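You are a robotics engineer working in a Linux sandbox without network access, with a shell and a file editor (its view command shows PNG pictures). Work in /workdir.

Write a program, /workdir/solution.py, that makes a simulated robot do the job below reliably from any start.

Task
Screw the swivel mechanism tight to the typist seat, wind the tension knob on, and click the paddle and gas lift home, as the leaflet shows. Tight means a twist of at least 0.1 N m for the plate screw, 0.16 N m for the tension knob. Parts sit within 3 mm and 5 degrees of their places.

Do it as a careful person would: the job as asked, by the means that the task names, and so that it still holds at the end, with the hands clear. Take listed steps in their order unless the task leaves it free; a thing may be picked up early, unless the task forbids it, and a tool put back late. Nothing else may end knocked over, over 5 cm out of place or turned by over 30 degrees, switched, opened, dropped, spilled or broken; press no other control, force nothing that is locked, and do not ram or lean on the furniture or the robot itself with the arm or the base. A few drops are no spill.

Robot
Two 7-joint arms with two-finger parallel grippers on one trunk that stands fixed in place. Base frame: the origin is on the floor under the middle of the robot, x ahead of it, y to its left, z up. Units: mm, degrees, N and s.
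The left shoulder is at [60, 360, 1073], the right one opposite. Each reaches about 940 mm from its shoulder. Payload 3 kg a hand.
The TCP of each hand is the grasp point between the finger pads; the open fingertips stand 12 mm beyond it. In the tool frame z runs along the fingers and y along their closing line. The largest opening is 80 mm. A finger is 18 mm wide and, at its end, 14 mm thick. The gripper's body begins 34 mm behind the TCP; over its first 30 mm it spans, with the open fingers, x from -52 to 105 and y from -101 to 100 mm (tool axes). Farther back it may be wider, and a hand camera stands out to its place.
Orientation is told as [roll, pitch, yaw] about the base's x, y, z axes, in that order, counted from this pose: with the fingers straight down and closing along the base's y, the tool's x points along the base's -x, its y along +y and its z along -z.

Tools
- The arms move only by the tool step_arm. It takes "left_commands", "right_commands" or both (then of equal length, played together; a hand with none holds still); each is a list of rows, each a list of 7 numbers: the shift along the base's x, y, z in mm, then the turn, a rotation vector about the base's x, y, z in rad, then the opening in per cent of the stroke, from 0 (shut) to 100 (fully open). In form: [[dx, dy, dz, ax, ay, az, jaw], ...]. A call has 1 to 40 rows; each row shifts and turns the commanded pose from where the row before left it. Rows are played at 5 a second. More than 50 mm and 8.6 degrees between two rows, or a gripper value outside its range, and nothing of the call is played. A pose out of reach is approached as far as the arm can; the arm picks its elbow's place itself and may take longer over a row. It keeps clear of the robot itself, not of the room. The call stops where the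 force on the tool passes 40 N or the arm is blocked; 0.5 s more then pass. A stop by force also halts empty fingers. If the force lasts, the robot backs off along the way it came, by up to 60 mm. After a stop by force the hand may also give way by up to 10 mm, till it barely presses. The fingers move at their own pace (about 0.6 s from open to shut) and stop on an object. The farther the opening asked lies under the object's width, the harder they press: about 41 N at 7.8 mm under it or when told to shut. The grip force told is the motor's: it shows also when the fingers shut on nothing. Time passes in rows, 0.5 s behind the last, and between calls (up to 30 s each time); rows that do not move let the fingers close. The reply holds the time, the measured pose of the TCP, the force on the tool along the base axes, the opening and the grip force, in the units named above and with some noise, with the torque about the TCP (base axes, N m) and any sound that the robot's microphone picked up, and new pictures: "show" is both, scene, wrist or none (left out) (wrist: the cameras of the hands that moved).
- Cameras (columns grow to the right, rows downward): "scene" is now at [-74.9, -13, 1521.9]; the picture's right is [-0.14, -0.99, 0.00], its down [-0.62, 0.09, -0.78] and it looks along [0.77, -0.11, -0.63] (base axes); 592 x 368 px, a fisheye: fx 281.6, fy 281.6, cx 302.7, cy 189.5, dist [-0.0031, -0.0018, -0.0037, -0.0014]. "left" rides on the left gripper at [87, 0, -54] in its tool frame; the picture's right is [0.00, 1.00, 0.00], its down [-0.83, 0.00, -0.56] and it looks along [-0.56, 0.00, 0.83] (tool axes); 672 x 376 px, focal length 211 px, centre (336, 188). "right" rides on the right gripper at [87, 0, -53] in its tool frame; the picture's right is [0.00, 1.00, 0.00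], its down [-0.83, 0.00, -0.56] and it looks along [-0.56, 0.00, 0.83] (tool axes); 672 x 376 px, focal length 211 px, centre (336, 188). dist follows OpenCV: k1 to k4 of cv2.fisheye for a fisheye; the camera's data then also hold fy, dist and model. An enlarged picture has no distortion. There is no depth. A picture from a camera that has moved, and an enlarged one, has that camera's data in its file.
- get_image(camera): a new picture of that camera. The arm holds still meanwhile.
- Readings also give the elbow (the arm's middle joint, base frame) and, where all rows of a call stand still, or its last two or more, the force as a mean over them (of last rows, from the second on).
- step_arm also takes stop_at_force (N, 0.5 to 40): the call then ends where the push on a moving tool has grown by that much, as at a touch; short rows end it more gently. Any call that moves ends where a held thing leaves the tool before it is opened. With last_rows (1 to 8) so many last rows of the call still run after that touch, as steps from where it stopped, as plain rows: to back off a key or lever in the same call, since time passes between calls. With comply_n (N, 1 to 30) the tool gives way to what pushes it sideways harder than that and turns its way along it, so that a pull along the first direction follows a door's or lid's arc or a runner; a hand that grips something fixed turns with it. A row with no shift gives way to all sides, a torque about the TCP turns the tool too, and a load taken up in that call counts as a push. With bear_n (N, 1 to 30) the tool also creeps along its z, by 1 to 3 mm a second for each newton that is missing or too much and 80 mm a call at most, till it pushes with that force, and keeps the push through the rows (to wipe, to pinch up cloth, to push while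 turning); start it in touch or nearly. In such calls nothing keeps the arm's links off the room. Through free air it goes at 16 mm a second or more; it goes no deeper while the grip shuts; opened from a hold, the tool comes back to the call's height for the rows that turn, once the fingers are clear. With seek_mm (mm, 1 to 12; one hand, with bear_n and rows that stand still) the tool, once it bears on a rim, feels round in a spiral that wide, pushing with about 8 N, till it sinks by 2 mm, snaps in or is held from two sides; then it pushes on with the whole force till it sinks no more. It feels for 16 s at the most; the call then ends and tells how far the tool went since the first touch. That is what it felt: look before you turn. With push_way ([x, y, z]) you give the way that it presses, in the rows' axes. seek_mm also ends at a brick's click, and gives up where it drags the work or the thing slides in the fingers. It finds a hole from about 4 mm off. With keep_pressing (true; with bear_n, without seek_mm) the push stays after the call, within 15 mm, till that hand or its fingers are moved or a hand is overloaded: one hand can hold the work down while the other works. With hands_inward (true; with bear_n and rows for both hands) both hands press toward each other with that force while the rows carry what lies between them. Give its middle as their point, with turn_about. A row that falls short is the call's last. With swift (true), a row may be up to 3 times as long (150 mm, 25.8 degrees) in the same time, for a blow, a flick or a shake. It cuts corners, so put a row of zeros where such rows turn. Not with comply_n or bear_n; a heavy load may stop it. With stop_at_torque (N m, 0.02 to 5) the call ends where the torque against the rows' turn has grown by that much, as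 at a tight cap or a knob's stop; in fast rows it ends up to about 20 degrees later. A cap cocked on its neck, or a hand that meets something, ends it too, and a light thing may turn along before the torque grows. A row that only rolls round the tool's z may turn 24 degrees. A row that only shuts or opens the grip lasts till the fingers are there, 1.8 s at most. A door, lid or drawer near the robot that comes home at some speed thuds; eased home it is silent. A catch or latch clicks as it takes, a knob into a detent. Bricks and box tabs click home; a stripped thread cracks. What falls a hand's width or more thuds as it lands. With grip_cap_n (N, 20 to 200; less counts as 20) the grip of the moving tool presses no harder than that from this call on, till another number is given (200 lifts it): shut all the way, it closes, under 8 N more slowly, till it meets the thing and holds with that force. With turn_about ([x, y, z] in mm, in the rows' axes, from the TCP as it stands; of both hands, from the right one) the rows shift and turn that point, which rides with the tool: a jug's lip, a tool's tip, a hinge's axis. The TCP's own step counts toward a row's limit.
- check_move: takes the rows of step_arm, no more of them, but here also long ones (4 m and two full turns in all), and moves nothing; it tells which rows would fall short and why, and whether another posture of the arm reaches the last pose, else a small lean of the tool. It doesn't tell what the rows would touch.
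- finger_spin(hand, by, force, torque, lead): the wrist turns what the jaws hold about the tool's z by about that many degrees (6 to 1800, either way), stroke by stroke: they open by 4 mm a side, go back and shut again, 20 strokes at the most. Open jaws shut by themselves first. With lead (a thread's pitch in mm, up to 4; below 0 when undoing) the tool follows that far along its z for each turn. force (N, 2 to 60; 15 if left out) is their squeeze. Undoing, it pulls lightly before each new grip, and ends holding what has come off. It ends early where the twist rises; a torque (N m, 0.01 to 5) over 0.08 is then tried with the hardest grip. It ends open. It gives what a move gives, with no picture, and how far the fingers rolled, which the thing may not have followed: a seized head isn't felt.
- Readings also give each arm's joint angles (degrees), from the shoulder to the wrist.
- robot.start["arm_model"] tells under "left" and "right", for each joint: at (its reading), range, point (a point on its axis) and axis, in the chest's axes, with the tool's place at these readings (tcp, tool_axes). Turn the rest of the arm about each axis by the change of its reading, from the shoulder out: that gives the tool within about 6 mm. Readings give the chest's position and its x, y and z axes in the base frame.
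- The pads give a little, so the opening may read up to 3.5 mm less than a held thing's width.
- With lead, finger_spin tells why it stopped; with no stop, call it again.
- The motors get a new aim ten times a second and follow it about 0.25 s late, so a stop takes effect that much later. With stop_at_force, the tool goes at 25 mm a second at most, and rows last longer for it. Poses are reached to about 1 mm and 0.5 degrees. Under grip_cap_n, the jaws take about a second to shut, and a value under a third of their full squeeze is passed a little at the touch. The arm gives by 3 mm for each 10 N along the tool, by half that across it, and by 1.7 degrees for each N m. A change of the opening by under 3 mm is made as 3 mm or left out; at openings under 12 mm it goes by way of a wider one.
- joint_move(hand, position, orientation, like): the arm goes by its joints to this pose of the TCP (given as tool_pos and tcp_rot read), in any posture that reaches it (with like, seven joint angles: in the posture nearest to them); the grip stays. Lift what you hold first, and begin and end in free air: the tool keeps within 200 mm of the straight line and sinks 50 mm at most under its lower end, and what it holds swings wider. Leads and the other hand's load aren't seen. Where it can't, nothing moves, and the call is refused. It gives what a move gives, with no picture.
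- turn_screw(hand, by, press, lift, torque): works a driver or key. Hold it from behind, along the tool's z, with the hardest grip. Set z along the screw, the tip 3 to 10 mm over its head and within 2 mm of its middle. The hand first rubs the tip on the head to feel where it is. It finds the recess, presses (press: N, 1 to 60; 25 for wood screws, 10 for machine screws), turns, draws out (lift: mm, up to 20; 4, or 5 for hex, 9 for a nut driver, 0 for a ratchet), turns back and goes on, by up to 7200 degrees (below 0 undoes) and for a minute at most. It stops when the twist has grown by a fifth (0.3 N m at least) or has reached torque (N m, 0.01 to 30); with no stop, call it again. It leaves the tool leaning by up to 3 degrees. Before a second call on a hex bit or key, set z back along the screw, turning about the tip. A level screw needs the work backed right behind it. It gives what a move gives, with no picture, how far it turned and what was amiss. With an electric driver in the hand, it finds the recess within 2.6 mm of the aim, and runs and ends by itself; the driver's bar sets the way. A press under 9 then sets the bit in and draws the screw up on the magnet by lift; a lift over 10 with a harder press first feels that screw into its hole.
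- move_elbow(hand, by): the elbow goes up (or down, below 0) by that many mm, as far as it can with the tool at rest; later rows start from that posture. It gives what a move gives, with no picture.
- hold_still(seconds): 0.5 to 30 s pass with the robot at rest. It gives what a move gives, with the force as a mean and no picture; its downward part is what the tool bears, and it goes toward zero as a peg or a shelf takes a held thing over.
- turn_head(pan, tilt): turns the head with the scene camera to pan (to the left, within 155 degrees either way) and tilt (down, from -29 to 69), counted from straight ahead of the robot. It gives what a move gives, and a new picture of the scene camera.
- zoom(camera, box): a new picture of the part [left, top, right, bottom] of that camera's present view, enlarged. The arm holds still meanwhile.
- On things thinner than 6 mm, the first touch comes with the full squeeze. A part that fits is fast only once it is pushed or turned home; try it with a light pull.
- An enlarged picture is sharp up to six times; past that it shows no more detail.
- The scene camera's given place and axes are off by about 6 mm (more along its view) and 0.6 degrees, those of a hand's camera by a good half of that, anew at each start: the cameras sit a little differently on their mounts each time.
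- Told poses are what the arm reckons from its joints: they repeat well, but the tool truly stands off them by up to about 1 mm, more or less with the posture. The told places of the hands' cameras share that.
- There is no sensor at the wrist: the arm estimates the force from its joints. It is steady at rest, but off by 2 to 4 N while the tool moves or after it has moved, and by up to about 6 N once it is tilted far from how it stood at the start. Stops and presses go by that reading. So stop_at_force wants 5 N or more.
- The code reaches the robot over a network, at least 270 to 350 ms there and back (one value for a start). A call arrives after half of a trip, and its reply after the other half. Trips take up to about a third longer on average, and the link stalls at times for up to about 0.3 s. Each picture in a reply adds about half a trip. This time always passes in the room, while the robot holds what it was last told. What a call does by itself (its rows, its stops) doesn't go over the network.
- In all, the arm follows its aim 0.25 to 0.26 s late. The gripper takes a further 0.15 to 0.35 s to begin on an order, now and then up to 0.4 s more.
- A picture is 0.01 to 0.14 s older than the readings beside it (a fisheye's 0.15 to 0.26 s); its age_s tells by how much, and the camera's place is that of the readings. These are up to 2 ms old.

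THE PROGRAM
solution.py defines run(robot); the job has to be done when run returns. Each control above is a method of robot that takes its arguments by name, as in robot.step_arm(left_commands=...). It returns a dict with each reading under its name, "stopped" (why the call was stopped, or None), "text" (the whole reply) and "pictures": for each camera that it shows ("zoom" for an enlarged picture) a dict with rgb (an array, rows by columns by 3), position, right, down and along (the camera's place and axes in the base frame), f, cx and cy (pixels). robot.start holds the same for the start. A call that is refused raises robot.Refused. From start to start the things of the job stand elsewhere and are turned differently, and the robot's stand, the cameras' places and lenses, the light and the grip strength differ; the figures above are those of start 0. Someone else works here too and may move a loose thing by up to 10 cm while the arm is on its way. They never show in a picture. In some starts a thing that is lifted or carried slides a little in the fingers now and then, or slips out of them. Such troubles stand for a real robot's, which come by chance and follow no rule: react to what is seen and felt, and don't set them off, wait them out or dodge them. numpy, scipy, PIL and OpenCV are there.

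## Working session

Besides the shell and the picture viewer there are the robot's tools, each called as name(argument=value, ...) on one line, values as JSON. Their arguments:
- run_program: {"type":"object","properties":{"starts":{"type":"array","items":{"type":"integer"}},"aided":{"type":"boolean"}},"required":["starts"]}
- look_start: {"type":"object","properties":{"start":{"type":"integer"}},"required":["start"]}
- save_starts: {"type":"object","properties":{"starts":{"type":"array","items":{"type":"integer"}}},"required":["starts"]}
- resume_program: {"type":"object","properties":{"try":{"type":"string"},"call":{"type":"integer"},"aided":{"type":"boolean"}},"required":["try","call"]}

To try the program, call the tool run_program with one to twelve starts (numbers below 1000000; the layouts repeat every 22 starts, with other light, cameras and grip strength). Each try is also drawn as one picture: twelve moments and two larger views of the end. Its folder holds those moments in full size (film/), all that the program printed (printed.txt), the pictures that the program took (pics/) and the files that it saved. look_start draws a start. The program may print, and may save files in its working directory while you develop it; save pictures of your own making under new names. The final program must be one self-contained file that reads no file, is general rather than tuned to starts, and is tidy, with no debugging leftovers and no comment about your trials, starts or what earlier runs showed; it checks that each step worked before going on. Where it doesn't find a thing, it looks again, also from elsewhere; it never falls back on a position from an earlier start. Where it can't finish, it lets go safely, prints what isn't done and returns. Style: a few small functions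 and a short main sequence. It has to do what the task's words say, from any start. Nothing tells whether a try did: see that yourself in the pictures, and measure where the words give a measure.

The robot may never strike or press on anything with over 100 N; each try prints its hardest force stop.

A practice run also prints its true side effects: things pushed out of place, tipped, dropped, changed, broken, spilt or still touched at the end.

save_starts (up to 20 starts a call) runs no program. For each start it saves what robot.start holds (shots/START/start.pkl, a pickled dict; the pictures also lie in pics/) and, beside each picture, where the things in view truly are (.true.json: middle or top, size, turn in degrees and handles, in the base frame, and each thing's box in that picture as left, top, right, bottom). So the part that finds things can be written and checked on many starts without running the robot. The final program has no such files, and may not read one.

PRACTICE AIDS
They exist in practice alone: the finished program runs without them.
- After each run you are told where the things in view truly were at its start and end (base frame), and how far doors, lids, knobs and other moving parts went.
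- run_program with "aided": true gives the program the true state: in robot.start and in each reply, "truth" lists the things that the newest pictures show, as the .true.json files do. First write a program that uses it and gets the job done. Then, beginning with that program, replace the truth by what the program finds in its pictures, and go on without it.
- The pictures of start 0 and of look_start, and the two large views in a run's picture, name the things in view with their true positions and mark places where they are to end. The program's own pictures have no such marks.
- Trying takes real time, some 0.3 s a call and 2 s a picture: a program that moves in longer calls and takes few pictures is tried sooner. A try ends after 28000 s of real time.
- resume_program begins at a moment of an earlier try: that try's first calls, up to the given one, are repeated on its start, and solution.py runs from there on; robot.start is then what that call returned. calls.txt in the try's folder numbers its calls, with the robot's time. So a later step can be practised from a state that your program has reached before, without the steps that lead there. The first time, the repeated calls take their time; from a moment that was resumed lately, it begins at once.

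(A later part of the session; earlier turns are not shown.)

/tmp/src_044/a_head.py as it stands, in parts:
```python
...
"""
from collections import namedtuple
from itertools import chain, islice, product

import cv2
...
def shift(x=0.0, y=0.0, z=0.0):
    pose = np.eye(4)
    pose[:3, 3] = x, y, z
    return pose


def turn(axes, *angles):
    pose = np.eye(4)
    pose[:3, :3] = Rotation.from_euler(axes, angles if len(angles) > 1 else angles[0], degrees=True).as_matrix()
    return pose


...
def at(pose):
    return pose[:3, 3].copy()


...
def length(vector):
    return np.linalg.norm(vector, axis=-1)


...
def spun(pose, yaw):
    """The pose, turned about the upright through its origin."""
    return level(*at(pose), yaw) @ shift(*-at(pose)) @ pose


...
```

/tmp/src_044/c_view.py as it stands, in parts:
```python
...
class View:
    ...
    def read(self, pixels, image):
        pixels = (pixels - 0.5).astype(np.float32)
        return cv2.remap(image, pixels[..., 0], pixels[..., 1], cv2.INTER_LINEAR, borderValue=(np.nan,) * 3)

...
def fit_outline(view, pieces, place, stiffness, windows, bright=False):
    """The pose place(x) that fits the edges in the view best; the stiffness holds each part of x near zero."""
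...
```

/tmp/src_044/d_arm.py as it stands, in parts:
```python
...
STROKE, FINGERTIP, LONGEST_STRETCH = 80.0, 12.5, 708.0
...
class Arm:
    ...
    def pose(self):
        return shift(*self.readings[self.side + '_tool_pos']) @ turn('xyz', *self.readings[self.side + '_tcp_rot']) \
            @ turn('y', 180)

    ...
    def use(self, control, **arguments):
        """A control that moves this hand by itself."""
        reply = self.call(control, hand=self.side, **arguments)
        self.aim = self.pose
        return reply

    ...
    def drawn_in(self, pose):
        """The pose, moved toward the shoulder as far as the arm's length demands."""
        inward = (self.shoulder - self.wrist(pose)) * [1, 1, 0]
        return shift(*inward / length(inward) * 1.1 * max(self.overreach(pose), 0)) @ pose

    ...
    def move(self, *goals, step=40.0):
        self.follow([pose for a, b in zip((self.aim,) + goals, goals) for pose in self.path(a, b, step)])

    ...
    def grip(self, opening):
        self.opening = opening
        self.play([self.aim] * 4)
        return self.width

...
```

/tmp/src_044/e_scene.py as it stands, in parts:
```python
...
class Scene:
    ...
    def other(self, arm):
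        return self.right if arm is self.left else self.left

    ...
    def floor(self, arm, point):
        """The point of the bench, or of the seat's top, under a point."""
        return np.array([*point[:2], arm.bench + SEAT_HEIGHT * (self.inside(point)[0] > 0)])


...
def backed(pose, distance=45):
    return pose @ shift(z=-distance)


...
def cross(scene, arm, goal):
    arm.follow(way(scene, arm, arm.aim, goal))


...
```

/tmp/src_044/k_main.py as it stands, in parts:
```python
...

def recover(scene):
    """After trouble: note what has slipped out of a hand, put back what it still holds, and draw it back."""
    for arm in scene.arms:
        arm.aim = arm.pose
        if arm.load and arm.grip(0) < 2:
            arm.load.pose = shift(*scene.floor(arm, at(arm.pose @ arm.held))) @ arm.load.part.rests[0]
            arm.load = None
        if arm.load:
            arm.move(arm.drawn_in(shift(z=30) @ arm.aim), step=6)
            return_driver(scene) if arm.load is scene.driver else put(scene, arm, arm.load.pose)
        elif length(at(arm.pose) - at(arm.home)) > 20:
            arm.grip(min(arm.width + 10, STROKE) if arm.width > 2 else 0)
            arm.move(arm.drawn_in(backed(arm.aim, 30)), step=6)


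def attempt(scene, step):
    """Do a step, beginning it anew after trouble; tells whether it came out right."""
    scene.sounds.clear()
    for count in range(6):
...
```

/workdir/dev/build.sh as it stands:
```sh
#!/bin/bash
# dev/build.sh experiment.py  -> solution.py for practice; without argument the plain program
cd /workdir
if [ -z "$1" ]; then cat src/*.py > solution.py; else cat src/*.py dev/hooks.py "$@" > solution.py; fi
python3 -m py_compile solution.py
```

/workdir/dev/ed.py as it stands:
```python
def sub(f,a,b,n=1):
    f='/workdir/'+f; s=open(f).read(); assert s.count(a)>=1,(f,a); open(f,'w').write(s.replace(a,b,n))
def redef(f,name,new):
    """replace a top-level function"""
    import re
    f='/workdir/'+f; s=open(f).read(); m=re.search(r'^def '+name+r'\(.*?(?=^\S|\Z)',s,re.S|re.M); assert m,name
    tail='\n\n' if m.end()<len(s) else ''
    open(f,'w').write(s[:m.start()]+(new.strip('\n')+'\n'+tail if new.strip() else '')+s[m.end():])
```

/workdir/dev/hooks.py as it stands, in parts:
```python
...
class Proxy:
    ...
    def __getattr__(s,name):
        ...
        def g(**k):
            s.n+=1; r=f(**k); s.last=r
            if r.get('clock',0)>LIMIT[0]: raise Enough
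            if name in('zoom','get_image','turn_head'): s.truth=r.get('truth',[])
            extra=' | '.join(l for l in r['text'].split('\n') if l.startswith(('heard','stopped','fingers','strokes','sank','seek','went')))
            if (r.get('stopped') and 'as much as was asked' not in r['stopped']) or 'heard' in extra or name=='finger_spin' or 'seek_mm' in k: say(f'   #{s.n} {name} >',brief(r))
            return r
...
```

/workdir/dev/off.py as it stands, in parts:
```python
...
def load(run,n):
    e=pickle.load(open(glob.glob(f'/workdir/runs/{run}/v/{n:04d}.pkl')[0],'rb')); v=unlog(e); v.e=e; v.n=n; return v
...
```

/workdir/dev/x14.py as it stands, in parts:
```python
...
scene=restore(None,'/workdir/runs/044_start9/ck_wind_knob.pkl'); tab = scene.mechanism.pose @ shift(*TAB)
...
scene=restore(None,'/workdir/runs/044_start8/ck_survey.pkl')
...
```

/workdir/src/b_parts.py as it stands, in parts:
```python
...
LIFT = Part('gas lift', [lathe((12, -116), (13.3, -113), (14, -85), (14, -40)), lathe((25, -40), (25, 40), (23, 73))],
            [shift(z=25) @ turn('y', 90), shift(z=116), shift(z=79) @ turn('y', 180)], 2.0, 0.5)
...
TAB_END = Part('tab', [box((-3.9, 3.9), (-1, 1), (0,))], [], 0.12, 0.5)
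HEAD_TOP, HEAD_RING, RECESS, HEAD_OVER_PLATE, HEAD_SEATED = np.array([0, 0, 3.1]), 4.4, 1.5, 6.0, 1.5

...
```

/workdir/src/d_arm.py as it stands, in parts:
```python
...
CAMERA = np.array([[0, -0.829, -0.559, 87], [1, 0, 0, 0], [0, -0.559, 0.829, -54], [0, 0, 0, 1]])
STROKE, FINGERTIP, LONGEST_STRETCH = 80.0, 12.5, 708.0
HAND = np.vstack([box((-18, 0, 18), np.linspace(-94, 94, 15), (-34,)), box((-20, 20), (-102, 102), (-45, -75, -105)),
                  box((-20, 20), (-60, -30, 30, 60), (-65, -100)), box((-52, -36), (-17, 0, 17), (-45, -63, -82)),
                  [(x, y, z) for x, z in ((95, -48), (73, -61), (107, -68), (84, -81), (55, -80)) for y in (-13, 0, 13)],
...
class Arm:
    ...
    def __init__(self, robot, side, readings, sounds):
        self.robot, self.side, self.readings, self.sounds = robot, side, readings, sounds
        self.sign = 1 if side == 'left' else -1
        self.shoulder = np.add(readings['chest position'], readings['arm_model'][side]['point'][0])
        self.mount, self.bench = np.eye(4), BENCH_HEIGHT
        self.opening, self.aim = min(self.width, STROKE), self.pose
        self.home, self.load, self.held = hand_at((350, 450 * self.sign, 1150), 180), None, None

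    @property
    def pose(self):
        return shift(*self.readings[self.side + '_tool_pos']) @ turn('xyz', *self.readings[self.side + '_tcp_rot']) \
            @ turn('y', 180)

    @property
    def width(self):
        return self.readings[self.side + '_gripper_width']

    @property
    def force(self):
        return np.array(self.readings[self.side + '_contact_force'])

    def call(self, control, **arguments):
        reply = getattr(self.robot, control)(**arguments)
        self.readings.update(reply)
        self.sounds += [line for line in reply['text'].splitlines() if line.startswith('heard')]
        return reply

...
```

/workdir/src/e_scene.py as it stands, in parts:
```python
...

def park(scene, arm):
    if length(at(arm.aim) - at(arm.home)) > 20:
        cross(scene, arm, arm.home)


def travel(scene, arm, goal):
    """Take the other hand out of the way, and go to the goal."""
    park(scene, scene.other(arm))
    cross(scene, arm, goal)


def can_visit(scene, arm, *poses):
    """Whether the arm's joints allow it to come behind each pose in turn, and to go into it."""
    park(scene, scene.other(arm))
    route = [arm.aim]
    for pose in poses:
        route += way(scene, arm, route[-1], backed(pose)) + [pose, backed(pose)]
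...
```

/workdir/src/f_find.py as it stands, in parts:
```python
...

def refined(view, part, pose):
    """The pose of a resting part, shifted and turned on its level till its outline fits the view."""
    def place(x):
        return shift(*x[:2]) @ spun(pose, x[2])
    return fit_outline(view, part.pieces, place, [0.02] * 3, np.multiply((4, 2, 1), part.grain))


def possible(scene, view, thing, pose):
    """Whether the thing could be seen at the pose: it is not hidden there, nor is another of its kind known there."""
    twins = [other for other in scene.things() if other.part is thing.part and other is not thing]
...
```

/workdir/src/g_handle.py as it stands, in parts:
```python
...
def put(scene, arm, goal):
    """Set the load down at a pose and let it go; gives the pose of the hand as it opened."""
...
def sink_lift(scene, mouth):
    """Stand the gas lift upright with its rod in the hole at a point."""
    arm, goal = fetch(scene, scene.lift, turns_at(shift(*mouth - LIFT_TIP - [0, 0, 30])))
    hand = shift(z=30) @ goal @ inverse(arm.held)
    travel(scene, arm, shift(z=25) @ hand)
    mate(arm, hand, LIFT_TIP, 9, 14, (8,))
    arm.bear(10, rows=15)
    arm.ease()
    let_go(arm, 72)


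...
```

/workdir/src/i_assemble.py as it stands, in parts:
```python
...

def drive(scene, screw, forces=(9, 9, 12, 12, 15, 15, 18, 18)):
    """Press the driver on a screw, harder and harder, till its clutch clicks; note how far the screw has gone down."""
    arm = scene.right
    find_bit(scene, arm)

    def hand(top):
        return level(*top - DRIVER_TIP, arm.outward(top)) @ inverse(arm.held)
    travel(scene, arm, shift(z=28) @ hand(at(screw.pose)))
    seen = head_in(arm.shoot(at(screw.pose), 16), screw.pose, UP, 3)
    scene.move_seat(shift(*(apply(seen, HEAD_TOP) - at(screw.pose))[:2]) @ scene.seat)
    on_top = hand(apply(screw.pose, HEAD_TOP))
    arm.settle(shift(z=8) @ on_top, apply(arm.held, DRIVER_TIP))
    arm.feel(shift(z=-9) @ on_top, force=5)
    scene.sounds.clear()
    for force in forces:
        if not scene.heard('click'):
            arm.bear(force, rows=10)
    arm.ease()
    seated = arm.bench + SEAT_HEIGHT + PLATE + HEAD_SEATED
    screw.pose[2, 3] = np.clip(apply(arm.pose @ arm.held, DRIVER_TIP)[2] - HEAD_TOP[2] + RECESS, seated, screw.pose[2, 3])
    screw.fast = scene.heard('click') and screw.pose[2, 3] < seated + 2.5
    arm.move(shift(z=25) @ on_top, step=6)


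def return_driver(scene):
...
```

View /workdir/my/a.png

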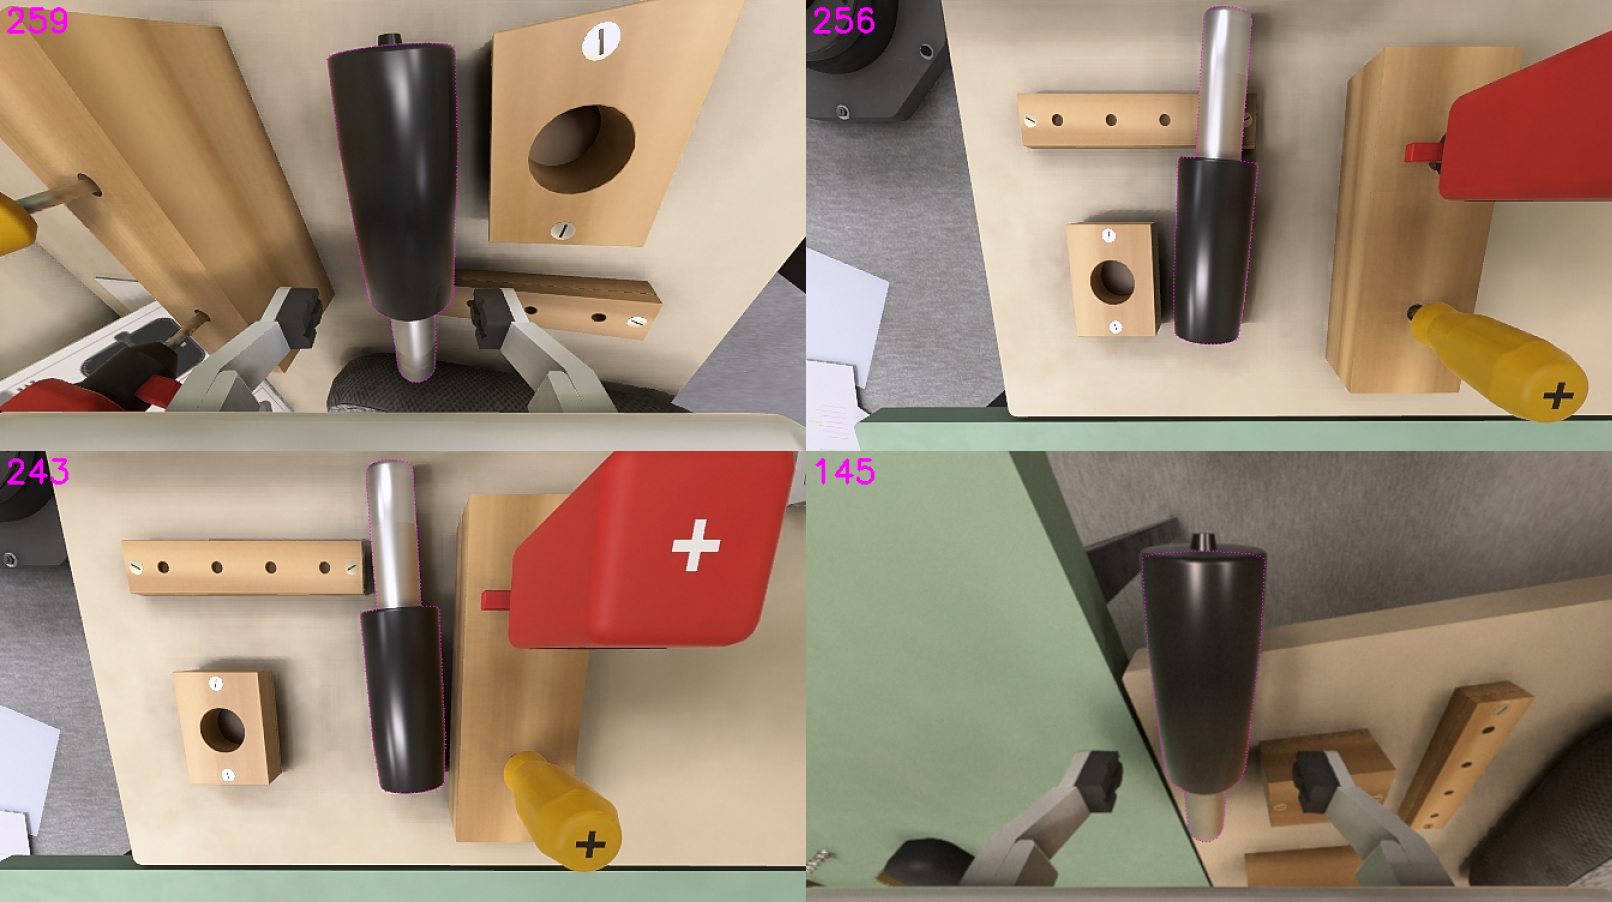

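```bash
cd /workdir && cat > /tmp/p1.py <<'E'
exec(open('/workdir/dev/ed.py').read())
redef('src/f_find.py','refined','''
def refined(view, part, pose):
    """The pose of a resting part, shifted and turned till its outline fits the view; a lying lift may also slope."""
    def place(x):
        ahead, aside, yaw, rise, slope = np.r_[x, 0, 0][:5]
        return shift(ahead, aside, rise) @ spun(pose, yaw) @ turn('y', slope)
    count = 5 if part is LIFT and abs(pose[2, 2]) < 0.5 else 3
    return fit_outline(view, part.pieces, place, [0.02] * count, np.multiply((4, 2, 1), part.grain))
''')
sub('src/g_handle.py','LIFT_TIP, 9, 14, (8,))','LIFT_TIP, 9, 14, (7, 12))')
sub('src/i_assemble.py','def drive(scene, screw, forces=(9, 9, 12, 12, 15, 15, 18, 18)):','def drive(scene, screw):')
sub('src/i_assemble.py','for force in forces:','for force in (13, 13, 16, 16, 19, 19):')
sub('src/b_parts.py','4.4, 1.5, 6.0, 1.5','4.4, 2.9, 6.0, 1.2')
sub('src/a_head.py','from collections import namedtuple\n','from collections import namedtuple\nfrom contextlib import suppress\n')
sub('src/d_arm.py','STROKE, FINGERTIP, LONGEST_STRETCH = 80.0, 12.5, 708.0\n','STROKE, FINGERTIP, LONGEST_STRETCH = 80.0, 12.5, 708.0\nPLAIN_POSTURE = [0, -20, 0, 140, 0, 60, 0]\n')
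sub('src/d_arm.py','''    def call(self, control''','''    @property
    def winding(self):
        return abs(self.readings[self.side + '_joint angles'][0])

    def call(self, control''')
redef('src/e_scene.py','park','''
def park(scene, arm):
    """Bring the hand home; an arm whose shoulder has wound itself up takes its plain posture there."""
    with suppress(Trouble if arm.winding > 150 else ()):
        if length(at(arm.aim) - at(arm.home)) > 20:
            cross(scene, arm, arm.home)
    if arm.winding > 70:
        arm.use('joint_move', position=at(arm.home).tolist(), orientation=[0, 0, 0], like=PLAIN_POSTURE)


def get_ready(scene, arm):
    """Take the other hand out of the way, and see to it that this arm's shoulder has room to turn."""
    park(scene, scene.other(arm))
    if arm.winding > 125:
        park(scene, arm)
''')
sub('src/e_scene.py','''    """Take the other hand out of the way, and go to the goal."""
    park(scene, scene.other(arm))
''','''    get_ready(scene, arm)
''')
sub('src/e_scene.py','''    park(scene, scene.other(arm))
    route = [arm.aim]''','''    get_ready(scene, arm)
    route = [arm.aim]''')
E
python3 /tmp/p1.py && sed -n '/^def park/,/^def look/p' src/e_scene.py; cat dev/fake.py | head -80
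```

```text
def park(scene, arm):
    """Bring the hand home; an arm whose shoulder has wound itself up takes its plain posture there."""
    with suppress(Trouble if arm.winding > 150 else ()):
        if length(at(arm.aim) - at(arm.home)) > 20:
            cross(scene, arm, arm.home)
    if arm.winding > 70:
        arm.use('joint_move', position=at(arm.home).tolist(), orientation=[0, 0, 0], like=PLAIN_POSTURE)


def get_ready(scene, arm):
    """Take the other hand out of the way, and see to it that this arm's shoulder has room to turn."""
    park(scene, scene.other(arm))
    if arm.winding > 125:
        park(scene, arm)


def travel(scene, arm, goal):
    get_ready(scene, arm)
    cross(scene, arm, goal)


def can_visit(scene, arm, *poses):
    """Whether the arm's joints allow it to come behind each pose in turn, and to go into it."""
    get_ready(scene, arm)
    route = [arm.aim]
    for pose in poses:
        route += way(scene, arm, route[-1], backed(pose)) + [pose, backed(pose)]
    return arm.can_follow(route[1:])


def look(scene, arm, point, half, slant=0.0, side=0.0):
# kinematic stand-in for planning tests: perception is replaced by the stored poses
exec(open('/workdir/dev/off.py').read())
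import time
class Fake:
    Refused=type('Refused',(Exception,),{})
    def __init__(s,readings): s.start=dict(readings); s.r=dict(readings); s.n=0; s.rows=0; s.worst=-999; s.truth=[]
    def check_move(s,**k): return dict(text='every row is in reach')
    def step_arm(s,**k):
        s.n+=1
        for side in('left','right'):
            rows=k.get(side+'_commands') or []
            assert len(rows)<=40
            for r in rows:
                assert length(r[:3])<=50.01 and length(r[3:6])<=np.radians(8.6),r
                s.r[side+'_tool_pos']=np.add(s.r[side+'_tool_pos'],r[:3])
                s.r[side+'_tcp_rot']=(Rotation.from_rotvec(r[3:6])*Rotation.from_euler('xyz',s.r[side+'_tcp_rot'],degrees=True)).as_euler('xyz',degrees=True)
                s.r[side+'_gripper_width']=r[6]*.8; s.rows+=1
        return dict(s.r,stopped=None,text='')
def take(scene,arm,thing,grip):
    arm.opening=grip.opening
    travel(scene, arm, backed(thing.pose @ grip.pose))
    arm.feel(thing.pose@grip.pose,step=4); arm.grip(np.mean(grip.widths))
    arm.load,arm.held=thing,inverse(grip.pose); LOG.append(f'{arm.side[0]}:{thing.part.name.split()[-1]}({grip.cost:.0f})')
def find(scene,arm,thing): look(scene,arm,scene.floor(arm,at(thing.pose)),15+1.25*extent(thing.part))
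def find_seat(scene,arm): look(scene,arm,at(scene.seat),110)
Arm.shoot=lambda s,p,h:None
LOG=[]
h=open('/workdir/dev/hooks.py').read()
exec(h[h.index('def allthings'):h.index('def wrapf')].replace("p=Proxy(robot,S['n']); p.start=S['readings']","p=Fake(S['readings'])"))
def why(scene,arm,pose,opening,*but):
    names=[n for n in FIXTURES]+['seat']+[t.part.name for t in scene.things() for _ in t.solids()]
    out=[(round(room([s],arm,pose,opening),1),n) for s,n in zip(scene.solids(),names)]
    return sorted(out)[:3],round(arm.overreach(pose)),round(arm.split(pose)[1])
from layouts import layout
def make(k,rng):
    S=pickle.load(open(f'/workdir/shots/{k}/start.pkl','rb')); scene=Scene(Fake(S)); T={}
    for t in layout(k): T.setdefault(t['name'],[]).append(t)
    g=lambda n:T[n][0]; c=lambda n:g(n)['centre'][:2]
    scene.seat=level(*c('typist seat'),795,g('typist seat')['yaw'])
    scene.station=shift(*c('electric cross screwdriver'),740); scene.driver.pose=scene.station@DRIVER.rests[0]
    scene.mechanism.pose=level(*c('swivel mechanism'),740,g('swivel mechanism')['yaw'])@shift(-24)
    scene.knob.pose=shift(*c('tension knob'),740)
    scene.paddle.pose=level(*c('lever paddle'),740,g('lever paddle')['yaw']-90)@shift(0,-29)
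    l=g('short gas lift'); scene.lift.pose=level(*l['centre'][:2],740,l['yaw']+(0 if k==0 else 81 if k==5 else rng.uniform(0,360)))@LIFT.rests[0 if l['tilt']>45 else 1]@shift(z=19*(l['tilt']>45))
    scene.screws=[Thing(SCREW,level(*t['centre'][:2],740,rng.uniform(0,360))@shift(5.7)@SCREW.rests[0]) for t in T['plate screw']]
    for a in scene.arms: a.move(a.home)
    return scene
def why2(scene,arm,pose,opening,but=()):
    names=[n for n in FIXTURES]+['seat']+[t.part.name for t in scene.things() if t not in but for _ in t.solids()]
    P=np.vstack([HAND,fingers(opening)]); out=[]
    for s,n in zip(scene.solids(*but),names):
        g=gap([s],apply(pose,P)); out.append((round(float(g.min()),1),n,P[g.argmin()].round().astype(int).tolist()))
    return [o for o in sorted(out) if o[0]<5]

_draw=draw_seat
def draw_seat(scene,hands,way): LOG.append(f'seat{way[:2].round()}'); _draw(scene,hands,way)
```

```bash
cd /workdir && cat > /tmp/p2.py <<'E'
exec(open('/workdir/dev/ed.py').read())
redef('src/e_scene.py','park','''
def park(scene, arm):
    """Bring the hand home; an arm whose shoulder has wound itself up takes its plain posture there."""
    try:
        if length(at(arm.aim) - at(arm.home)) > 20:
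            cross(scene, arm, arm.home)
    except Trouble:
        if arm.winding < 150:
            raise
    if arm.winding > 70:
        with suppress(scene.robot.Refused):
            arm.use('joint_move', position=at(arm.home).tolist(), orientation=[0, 0, 0], like=PLAIN_POSTURE)
''')
redef('src/k_main.py','recover','''
def recover(scene):
    """After trouble: note what has slipped out of a hand, draw the hand back, and put back what it still holds."""
    for arm in scene.arms:
        arm.aim = arm.pose
        if arm.load and arm.grip(0) < 2:
            arm.load.pose = shift(*scene.floor(arm, at(arm.pose @ arm.held))) @ arm.load.part.rests[0]
            arm.load = None
        if length(at(arm.pose) - at(arm.home)) > 20:
            if not arm.load:
                arm.grip(min(arm.width + 10, STROKE) if arm.width > 2 else 0)
            with suppress(Trouble):
                arm.move(arm.drawn_in(shift(z=30) @ arm.aim if arm.load else backed(arm.aim, 30)), step=6)
        if arm.load is scene.driver:
            return_driver(scene)
        elif arm.load:
            put(scene, arm, arm.load.pose)
''')
sub('dev/hooks.py',"or name=='finger_spin'","or name in('finger_spin','joint_move')")
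E
python3 /tmp/p2.py; python3 dev/lint.py; cat dev/x14.py | head -40
```

```text
undefined set()
unused {'own'}
long [366, 764, 956, 997, 1143, 1147, 1272, 1510] lines 1691
exec(open('/workdir/dev/fake.py').read())
Arm.bear=lambda s,*a,**k:None
def mate(arm,hand,*a): arm.move(shift(z=-20)@hand)
def close_on(arm,thing,grip):
    arm.feel(thing.pose@grip.pose,step=4); arm.grip(np.mean(grip.widths)); arm.load,arm.held=thing,inverse(grip.pose); LOG.append(f'drag({grip.cost:.0f})')
def test(name,f):
    LOG.clear(); t0=time.time()
    try: f(); r='ok'
    except Trouble as e: r=e
    print(name,r,LOG,round(time.time()-t0))
for k in (0,6,7,11,9):
    run=f'044_start{k}'
    cks=[c for c in('place_mechanism','lay_screws','survey') if glob.glob(f'/workdir/runs/{run}/ck_{c}.pkl')]
    scene=restore(None,f'/workdir/runs/{run}/ck_{cks[0]}.pkl'); scene.retrying=False
    if k==7: test('seat7',lambda:bring_seat_near(scene)); scene.mechanism.pose=scene.seat
    for s in scene.screws: s.pose=None
    test(k,lambda:sink_lift(scene,apply(scene.mechanism.pose,SOCKET)))
scene=restore(None,'/workdir/runs/044_start9/ck_wind_knob.pkl'); tab = scene.mechanism.pose @ shift(*TAB)
test('paddle9',lambda:fetch(scene,scene.paddle,[(tab @ turn('z', -90), 0)], side_grips))
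scene=restore(None,'/workdir/runs/044_start8/ck_survey.pkl')
test('screws8',lambda:lay_screws(scene)); test('seat8',lambda:bring_seat_near(scene))
```

```bash
cd /workdir && sed -i 's/^    def check_move/    def joint_move(s,**k): s.r[k["hand"]+"_joint angles"]=[0]*7; return dict(s.r,stopped=None,text="")\n    def check_move/' dev/fake.py && timeout 500 python3 dev/x14.py; dev/build.sh dev/full.py
```

```text
0 ok ['drag(60)', 'r:lift(16)'] 11
6 ok ['r:lift(16)'] 1
seat7 ok ['seat[-83.   0.]'] 0
7 ok ['r:lift(6)'] 0
11 ok ['r:lift(6)'] 0
9 ok ['r:lift(0)'] 0
paddle9 ok ['l:paddle(21)', 'l:paddle(10)'] 1
screws8 ok ['r:screw(5)', 'r:screw(12)', 'r:screw(41)', 'r:screw(0)', 'r:screw(6)'] 5
seat8 ok ['seat[-85.   0.]'] 0
/workdir/src/d_arm.py:119: UserWarning: Gimbal lock detected. Setting third angle to zero since it is not possible to uniquely determine all angles.
  reply = self.call('step_arm', **self.commands(part), **options)
```

run_program(starts=[22,23,24,25,26,27,28,29,30,31,32,33], aided=true)

```text
start 22: the program ran to its end; ended at 2164 s after 828 calls; force stops 0; side effects: none; picture: runs/048_start22/film.png
truly, at the start (base frame, mm): typist seat middle [781.0, -90.0, 767.0], turned -90.0 degrees; swivel mechanism middle [672.0, 225.0, 770.0], turned 93.0 degrees; plate screw middle [659.0, -526.0, 744.0], turned -157.0 degrees; plate screw middle [725.0, -443.0, 744.0], turned 134.0 degrees; plate screw middle [579.0, -351.0, 744.0], turned -137.0 degrees; plate screw middle [584.0, -174.0, 744.0], turned -163.0 degrees; tension knob middle [833.0, 153.0, 754.0], turned 145.0 degrees; lever paddle middle [816.0, 296.0, 750.0], turned -133.0 degrees; short gas lift middle [786.0, -383.0, 765.0], turned 2.0 degrees; electric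 cross screwdriver middle [855.0, -362.0, 899.0], turned -90.0 degrees; way bar (green end pushed in: it drives in; red: o middle [850.0, -362.0, 848.0], slid to 5.0 (shut -5.0, open 5.0); cross screwdriver middle [855.0, -447.0, 841.0], turned -90.0 degrees
truly, at the end (base frame, mm): typist seat middle [687.0, -92.0, 767.0], turned -91.0 degrees; swivel mechanism middle [686.0, -116.0, 825.0], turned -91.0 degrees; plate screw middle [630.0, -34.0, 793.0], turned -140.0 degrees; plate screw middle [746.0, -23.0, 793.0], turned 110.0 degrees; plate screw middle [743.0, -163.0, 793.0], turned 158.0 degrees; tension knob middle [645.0, -91.0, 855.0], turned 109.0 degrees; lever paddle middle [728.0, 198.0, 750.0], turned 3.0 degrees; short gas lift middle [786.0, -383.0, 765.0], turned 2.0 degrees
truly, parts that move: way bar (green end pushed in: it drives in; red: o slides from -5 (shut) to 5 (open) mm: 5 at the start, 5 to 5 on the way, 5 at the end; electric cross screwdriver shaft turns from 0 (shut) to 360 (open) degrees: -0 at the start, -8210.4 to -0 on the way, -8210.4 at the end
.0, 750.0], 3.0, 0)]
 take right paddle [696.9 198.6 740.3] y-87.4 lean [  2. -35.] cost 17.1 w 18.0 # 694
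   shape tab 696 None []
   shape tab 698 None []
   shape tab 700 None []
TROUBLE # 700 sight < bring_over < fit_paddle
fit_paddle: the place for the paddle was not seen
 RECOVERED # 708
 inspect 710 mechanism True [686.5 -92.4 794.6] y-91.6 [([686.0, -116.0, 825.0], -91.0, 0)]
seat right [686.7 -92.5 794.6] y-91.8 [([687.0, -92.0, 767.0], -91.0, 0)]
 inspect 713 paddle True [699.4 199.9 740.3] y-86.8 [([729.0, 200.0, 750.0], 3.0, 0)]
 take right paddle [697.6 198.3 740.3] y-87.1 lean [  2. -35.] cost 13.9 w 18.0 # 721
   shape tab 723 None []
   shape tab 725 None []
   shape tab 727 None []
TROUBLE # 727 sight < bring_over < fit_paddle
fit_paddle: the place for the paddle was not seen
 RECOVERED # 738
 inspect 740 mechanism True [686.2 -92.1 794.6] y-91.4 [([686.0, -116.0, 825.0], -91.0, 0)]
seat right [686.4 -92.2 794.6] y-91.6 [([687.0, -92.0, 767.0], -91.0, 0)]
   #742 joint_move > 
 inspect 744 paddle True [699.7 199.1 740.3] y-86.9 [([729.0, 200.0, 750.0], 3.0, 0)]
 take right paddle [698.1 197.7 740.3] y-87.0 lean [  2. -35.] cost 19.2 w 18.0 # 752
   shape tab 754 None []
   shape tab 756 None []
   shape tab 758 None []
TROUBLE # 758 sight < bring_over < fit_paddle
fit_paddle: the place for the paddle was not seen
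 RECOVERED # 767
 inspect 769 mechanism True [686.3 -92.9 794.6] y-91.5 [([686.0, -116.0, 825.0], -91.0, 0)]
seat right [686.5 -93.  794.6] y-91.7 [([687.0, -92.0, 767.0], -91.0, 0)]
 inspect 772 paddle True [699.7 199.3 740.3] y-86.7 [([729.0, 199.0, 750.0], 3.0, 0)]
 take right paddle [698.2 197.6 740.3] y-87.0 lean [  2. -35.] cost 18.4 w 18.0 # 780
   shape tab 782 None []
   shape tab 784 None []
   shape tab 786 None []
TROUBLE # 786 sight < bring_over < fit_paddle
fit_paddle: the place for the paddle was not seen
 RECOVERED # 799
 inspect 801 mechanism True [686.5 -92.2 794.6] y-91.5 [([686.0, -116.0, 825.0], -91.0, 0)]
seat right [686.7 -92.3 794.6] y-91.7 [([687.0, -92.0, 767.0], -91.0, 0)]
   #803 joint_move > 
 inspect 805 paddle True [698.8 198.9 740.3] y-86.8 [([728.0, 199.0, 750.0], 3.0, 0)]
 take right paddle [697.2 197.2 740.3] y-87.2 lean [  2. -35.] cost 14.8 w 18.0 # 813
   shape tab 815 None []
   shape tab 817 None []
   shape tab 819 None []
TROUBLE # 819 sight < bring_over < fit_paddle
fit_paddle: the place for the paddle was not seen
 RECOVERED # 827
Not done: click the paddle home; click the gas lift home

start 23: the program ran to its end; ended at 2020 s after 753 calls; force stops 3, the hardest at 40 N; side effects: none; picture: runs/048_start23/film.png
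truly, at the start (base frame, mm): typist seat middle [709.0, -17.0, 767.0], turned 2.0 degrees; swivel mechanism middle [671.0, 340.0, 770.0], turned 111.0 degrees; plate screw middle [661.0, -338.0, 744.0], turned -180.0 degrees; plate screw middle [703.0, -294.0, 744.0], turned 171.0 degrees; plate screw middle [541.0, -259.0, 744.0], turned -154.0 degrees; tension knob middle [911.0, 380.0, 754.0], turned 124.0 degrees; lever paddle middle [820.0, 345.0, 750.0], turned -84.0 degrees; short gas lift middle [540.0, -334.0, 765.0], turned 39.0 degrees; electric cross screwdriver middle [805.0, -262.0, 899.0], turned -90.0 degrees; way bar (green end pushed in: it drives in; red: o middle [800.0, -262.0, 848.0], slid to 5.0 (shut -5.0, open 5.0); cross screwdriver middle [805.0, -347.0, 841.0], turned -90.0 degrees; electric cross screwdriver shaft middle [806.0, -262.0, 795.0], turned to -0.0 degrees (shut 0.0, open 360.0)
truly, at the end (base frame, mm): typist seat middle [659.0, -19.0, 767.0], turned -1.0 degrees; swivel mechanism middle [681.0, -19.0, 825.0], turned -1.0 degrees; plate screw middle [714.0, -77.0, 793.0], turned -7.0 degrees; plate screw middle [589.0, 40.0, 793.0], turned -11.0 degrees; plate screw middle [729.0, 39.0, 793.0], turned 17.0 degrees; tension knob middle [657.0, -61.0, 855.0], turned 46.0 degrees; lever paddle middle [813.0, -24.0, 831.0], turned -1.0 degrees; short gas lift middle [713.0, -10.0, 855.0], turned -48.0 degrees
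truly, parts that move: way bar (green end pushed in: it drives in; red: o slides from -5 (shut) to 5 (open) mm: 5 at the start, 5 to 5 on the way, 5 at the end; electric cross screwdriver shaft turns from 0 (shut) to 360 (open) degrees: -0 at the start, -7972.7 to -0 on the way, -7972.7 at the end
_lift
fit_lift: the gas lift did not go into its place
 RECOVERED # 679
 inspect 681 mechanism True [655.8 -17.9 793.9] y-0.8 [([681.0, -19.0, 825.0], -1.0, 0)]
seat right [655.4 -18.3 793.9] y-0.8 [([658.0, -19.0, 767.0], 0.0, 0)]
 inspect 683 gas lift True [ 523.8 -316.6  762. ] y-58.2 [([534.0, -334.0, 764.0], -155.0, 91)]
 take right gas lift [ 524.1 -315.1  755.9] y122.8 lean [8. 5.] cost 0.3 w 48.0 # 693
   feel mate # 697 True [ 0.5 -0.4 17.9] [-1.7  2.3 -3.6]
   #698 step_arm > the right tool went since the first touch: [4.2, -4.2, 0.0]
   bear mate 8 [660.9   4.6 973.7] [-0.1  5.4  3.2]
   #700 step_arm > the right tool went since the first touch: [-0.7, -5.5, 0.3]
   bear mate 8 [660.1  -1.3 973.9] [0.2 3.4 4.2]
  mate gas lift # 701 [  3.1 -11.4   4.7]
TROUBLE # 701 mate < mate < sink_lift < fit_lift
fit_lift: the gas lift did not go into its place
 RECOVERED # 712
 inspect 714 mechanism True [655.8 -17.5 793.9] y-0.7 [([681.0, -19.0, 825.0], -1.0, 0)]
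seat right [655.4 -17.9 793.9] y-0.7 [([658.0, -19.0, 767.0], 0.0, 0)]
 inspect 716 gas lift True [ 525.9 -316.5  759.4] y-57.1 [([536.0, -333.0, 765.0], -155.0, 91)]
   #721 step_arm > stopped in row 13 (right hand): the force on the tool passed its limit at 40 N (the readings are from after the stop); the commanded pose is now the measured one
TROUBLE # 721 close_on < take < pick < fetch < sink_lift < fit_lift
fit_lift: the fingers met something beside the gas lift
 RECOVERED # 723
 inspect 725 mechanism True [655.8 -17.4 793.9] y-0.7 [([681.0, -19.0, 825.0], -1.0, 0)]
seat right [655.4 -17.9 793.9] y-0.7 [([658.0, -19.0, 767.0], 0.0, 0)]
 inspect 727 gas lift True [ 524.6 -314.4  759. ] y-57.1 [([536.0, -333.0, 764.0], -153.0, 91)]
 take right gas lift [ 525.2 -312.7  752.3] y124.2 lean [-2. -1.] cost 4.2 w 47.6 # 736
   feel mate # 740 True [ 0.9  0.6 14.4] [-0.7  1.5 -6.6]
   #741 step_arm > the right tool went since the first touch: [-9.0, -2.0, -28.7] | stopped in row 8 (right hand): it sank and bears again, or is held from two sides; the commanded pose is now the measured one
   bear mate 8 [646.6   7.1 912.6] [ 1.7  2.  -3.6]
  mate gas lift # 742 [ -9.3  -2.2 -57.4]
   bear sink_lift 10 [647.    7.4 912.4] [0.1 1.9 3. ]
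 sunk [646.9   7.6 912.6] [([704.0, 11.0, 864.0], -24.0, 124)]
   feel touch_top # 750 False [ 0.2  0.7 -0.7] [0.7 0.4 0.3]
TROUBLE # 750 touch_top < press_home < fit_lift
fit_lift: the gas lift was not felt in its place
 RECOVERED # 752
Not done: click the gas lift home

start 24: the program ran to its end; ended at 1827 s after 680 calls; force stops 1, the hardest at 40 N; side effects: none; picture: runs/048_start24/film.png
truly, at the start (base frame, mm): typist seat middle [707.0, -31.0, 767.0], turned -90.0 degrees; swivel mechanism middle [691.0, 297.0, 770.0], turned -117.0 degrees; plate screw middle [532.0, -314.0, 744.0], turned -173.0 degrees; plate screw middle [556.0, -402.0, 744.0], turned -104.0 degrees; plate screw middle [725.0, -293.0, 744.0], turned -80.0 degrees; tension knob middle [897.0, 356.0, 754.0], turned -65.0 degrees; lever paddle middle [898.0, 259.0, 750.0], turned -80.0 degrees; short gas lift middle [647.0, -422.0, 765.0], turned -125.0 degrees; electric cross screwdriver middle [805.0, -262.0, 899.0], turned -90.0 degrees; cross screwdriver middle [805.0, -347.0, 841.0], turned -90.0 degrees; way bar (green end pushed in: it drives in; red: o middle [800.0, -262.0, 848.0], slid to 5.0 (shut -5.0, open 5.0); electric cross screwdriver shaft middle [806.0, -262.0, 795.0], turned to -0.0 degrees (shut 0.0, open 360.0)
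truly, at the end (base frame, mm): typist seat middle [652.0, 36.0, 767.0], turned -98.0 degrees; swivel mechanism middle [649.0, 13.0, 825.0], turned -98.0 degrees; plate screw middle [587.0, -11.0, 793.0], turned 114.0 degrees; plate screw middle [700.0, -41.0, 793.0], turned 129.0 degrees; plate screw middle [719.0, 98.0, 793.0], turned -22.0 degrees; plate screw middle [603.0, 100.0, 793.0], turned 40.0 degrees; tension knob middle [610.0, 42.0, 855.0], turned -10.0 degrees; lever paddle middle [629.0, -117.0, 831.0], turned -98.0 degrees; short gas lift middle [679.0, 33.0, 923.0], turned 150.0 degrees
truly, parts that move: way bar (green end pushed in: it drives in; red: o slides from -5 (shut) to 5 (open) mm: 5 at the start, 5 to 5 on the way, 5 at the end; electric cross screwdriver shaft turns from 0 (shut) to 360 (open) degrees: -0 at the start, -7787.3 to -0 on the way, -7787.3 at the end
 knob # 587 [-0.6  0.1 -5.9]
   #588 finger_spin > fingers rolled: 1100.0 | strokes: 7
   #589 finger_spin > fingers rolled: 900.0 | strokes: 6
   #590 finger_spin > fingers rolled: 129.0 | strokes: 3 | stopped: the twist at the wrist rose to the torque asked for
   feel touch_top # 594 True [-1.2  0.8 15.8] [0.6 1.4 2.5]
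  top knob left 0.8 [([610.0, 42.0, 855.0], -10.0, 0)]
CHECKPOINT wind_knob call 597 clock 1604.5
 inspect 599 mechanism True [652.4  36.1 794.6] y-97.7 [([648.0, 13.0, 825.0], -98.0, 0)]
seat left [653.   35.7 794.6] y-97.9 [([652.0, 36.0, 767.0], -98.0, 0)]
 inspect 601 paddle True [892.2 289.4 739.6] y-169.9 [([898.0, 259.0, 750.0], -80.0, 0)]
 take left paddle [893.1 289.6 739.6] y-169.7 lean [  5. -24.] cost 21.3 w 21.0 # 608
 carried True left paddle # 614
 inspect 616 paddle True [873.3 288.3 739.6] y145.4 [([856.0, 264.0, 750.0], -125.0, 0)]
 take left paddle [873.5 288.5 739.6] y145.1 lean [ 20. -15.] cost 10.3 w 17.8 # 623
   shape tab 625 [-1.  -0.1  0. ] [0.9, 0.4]
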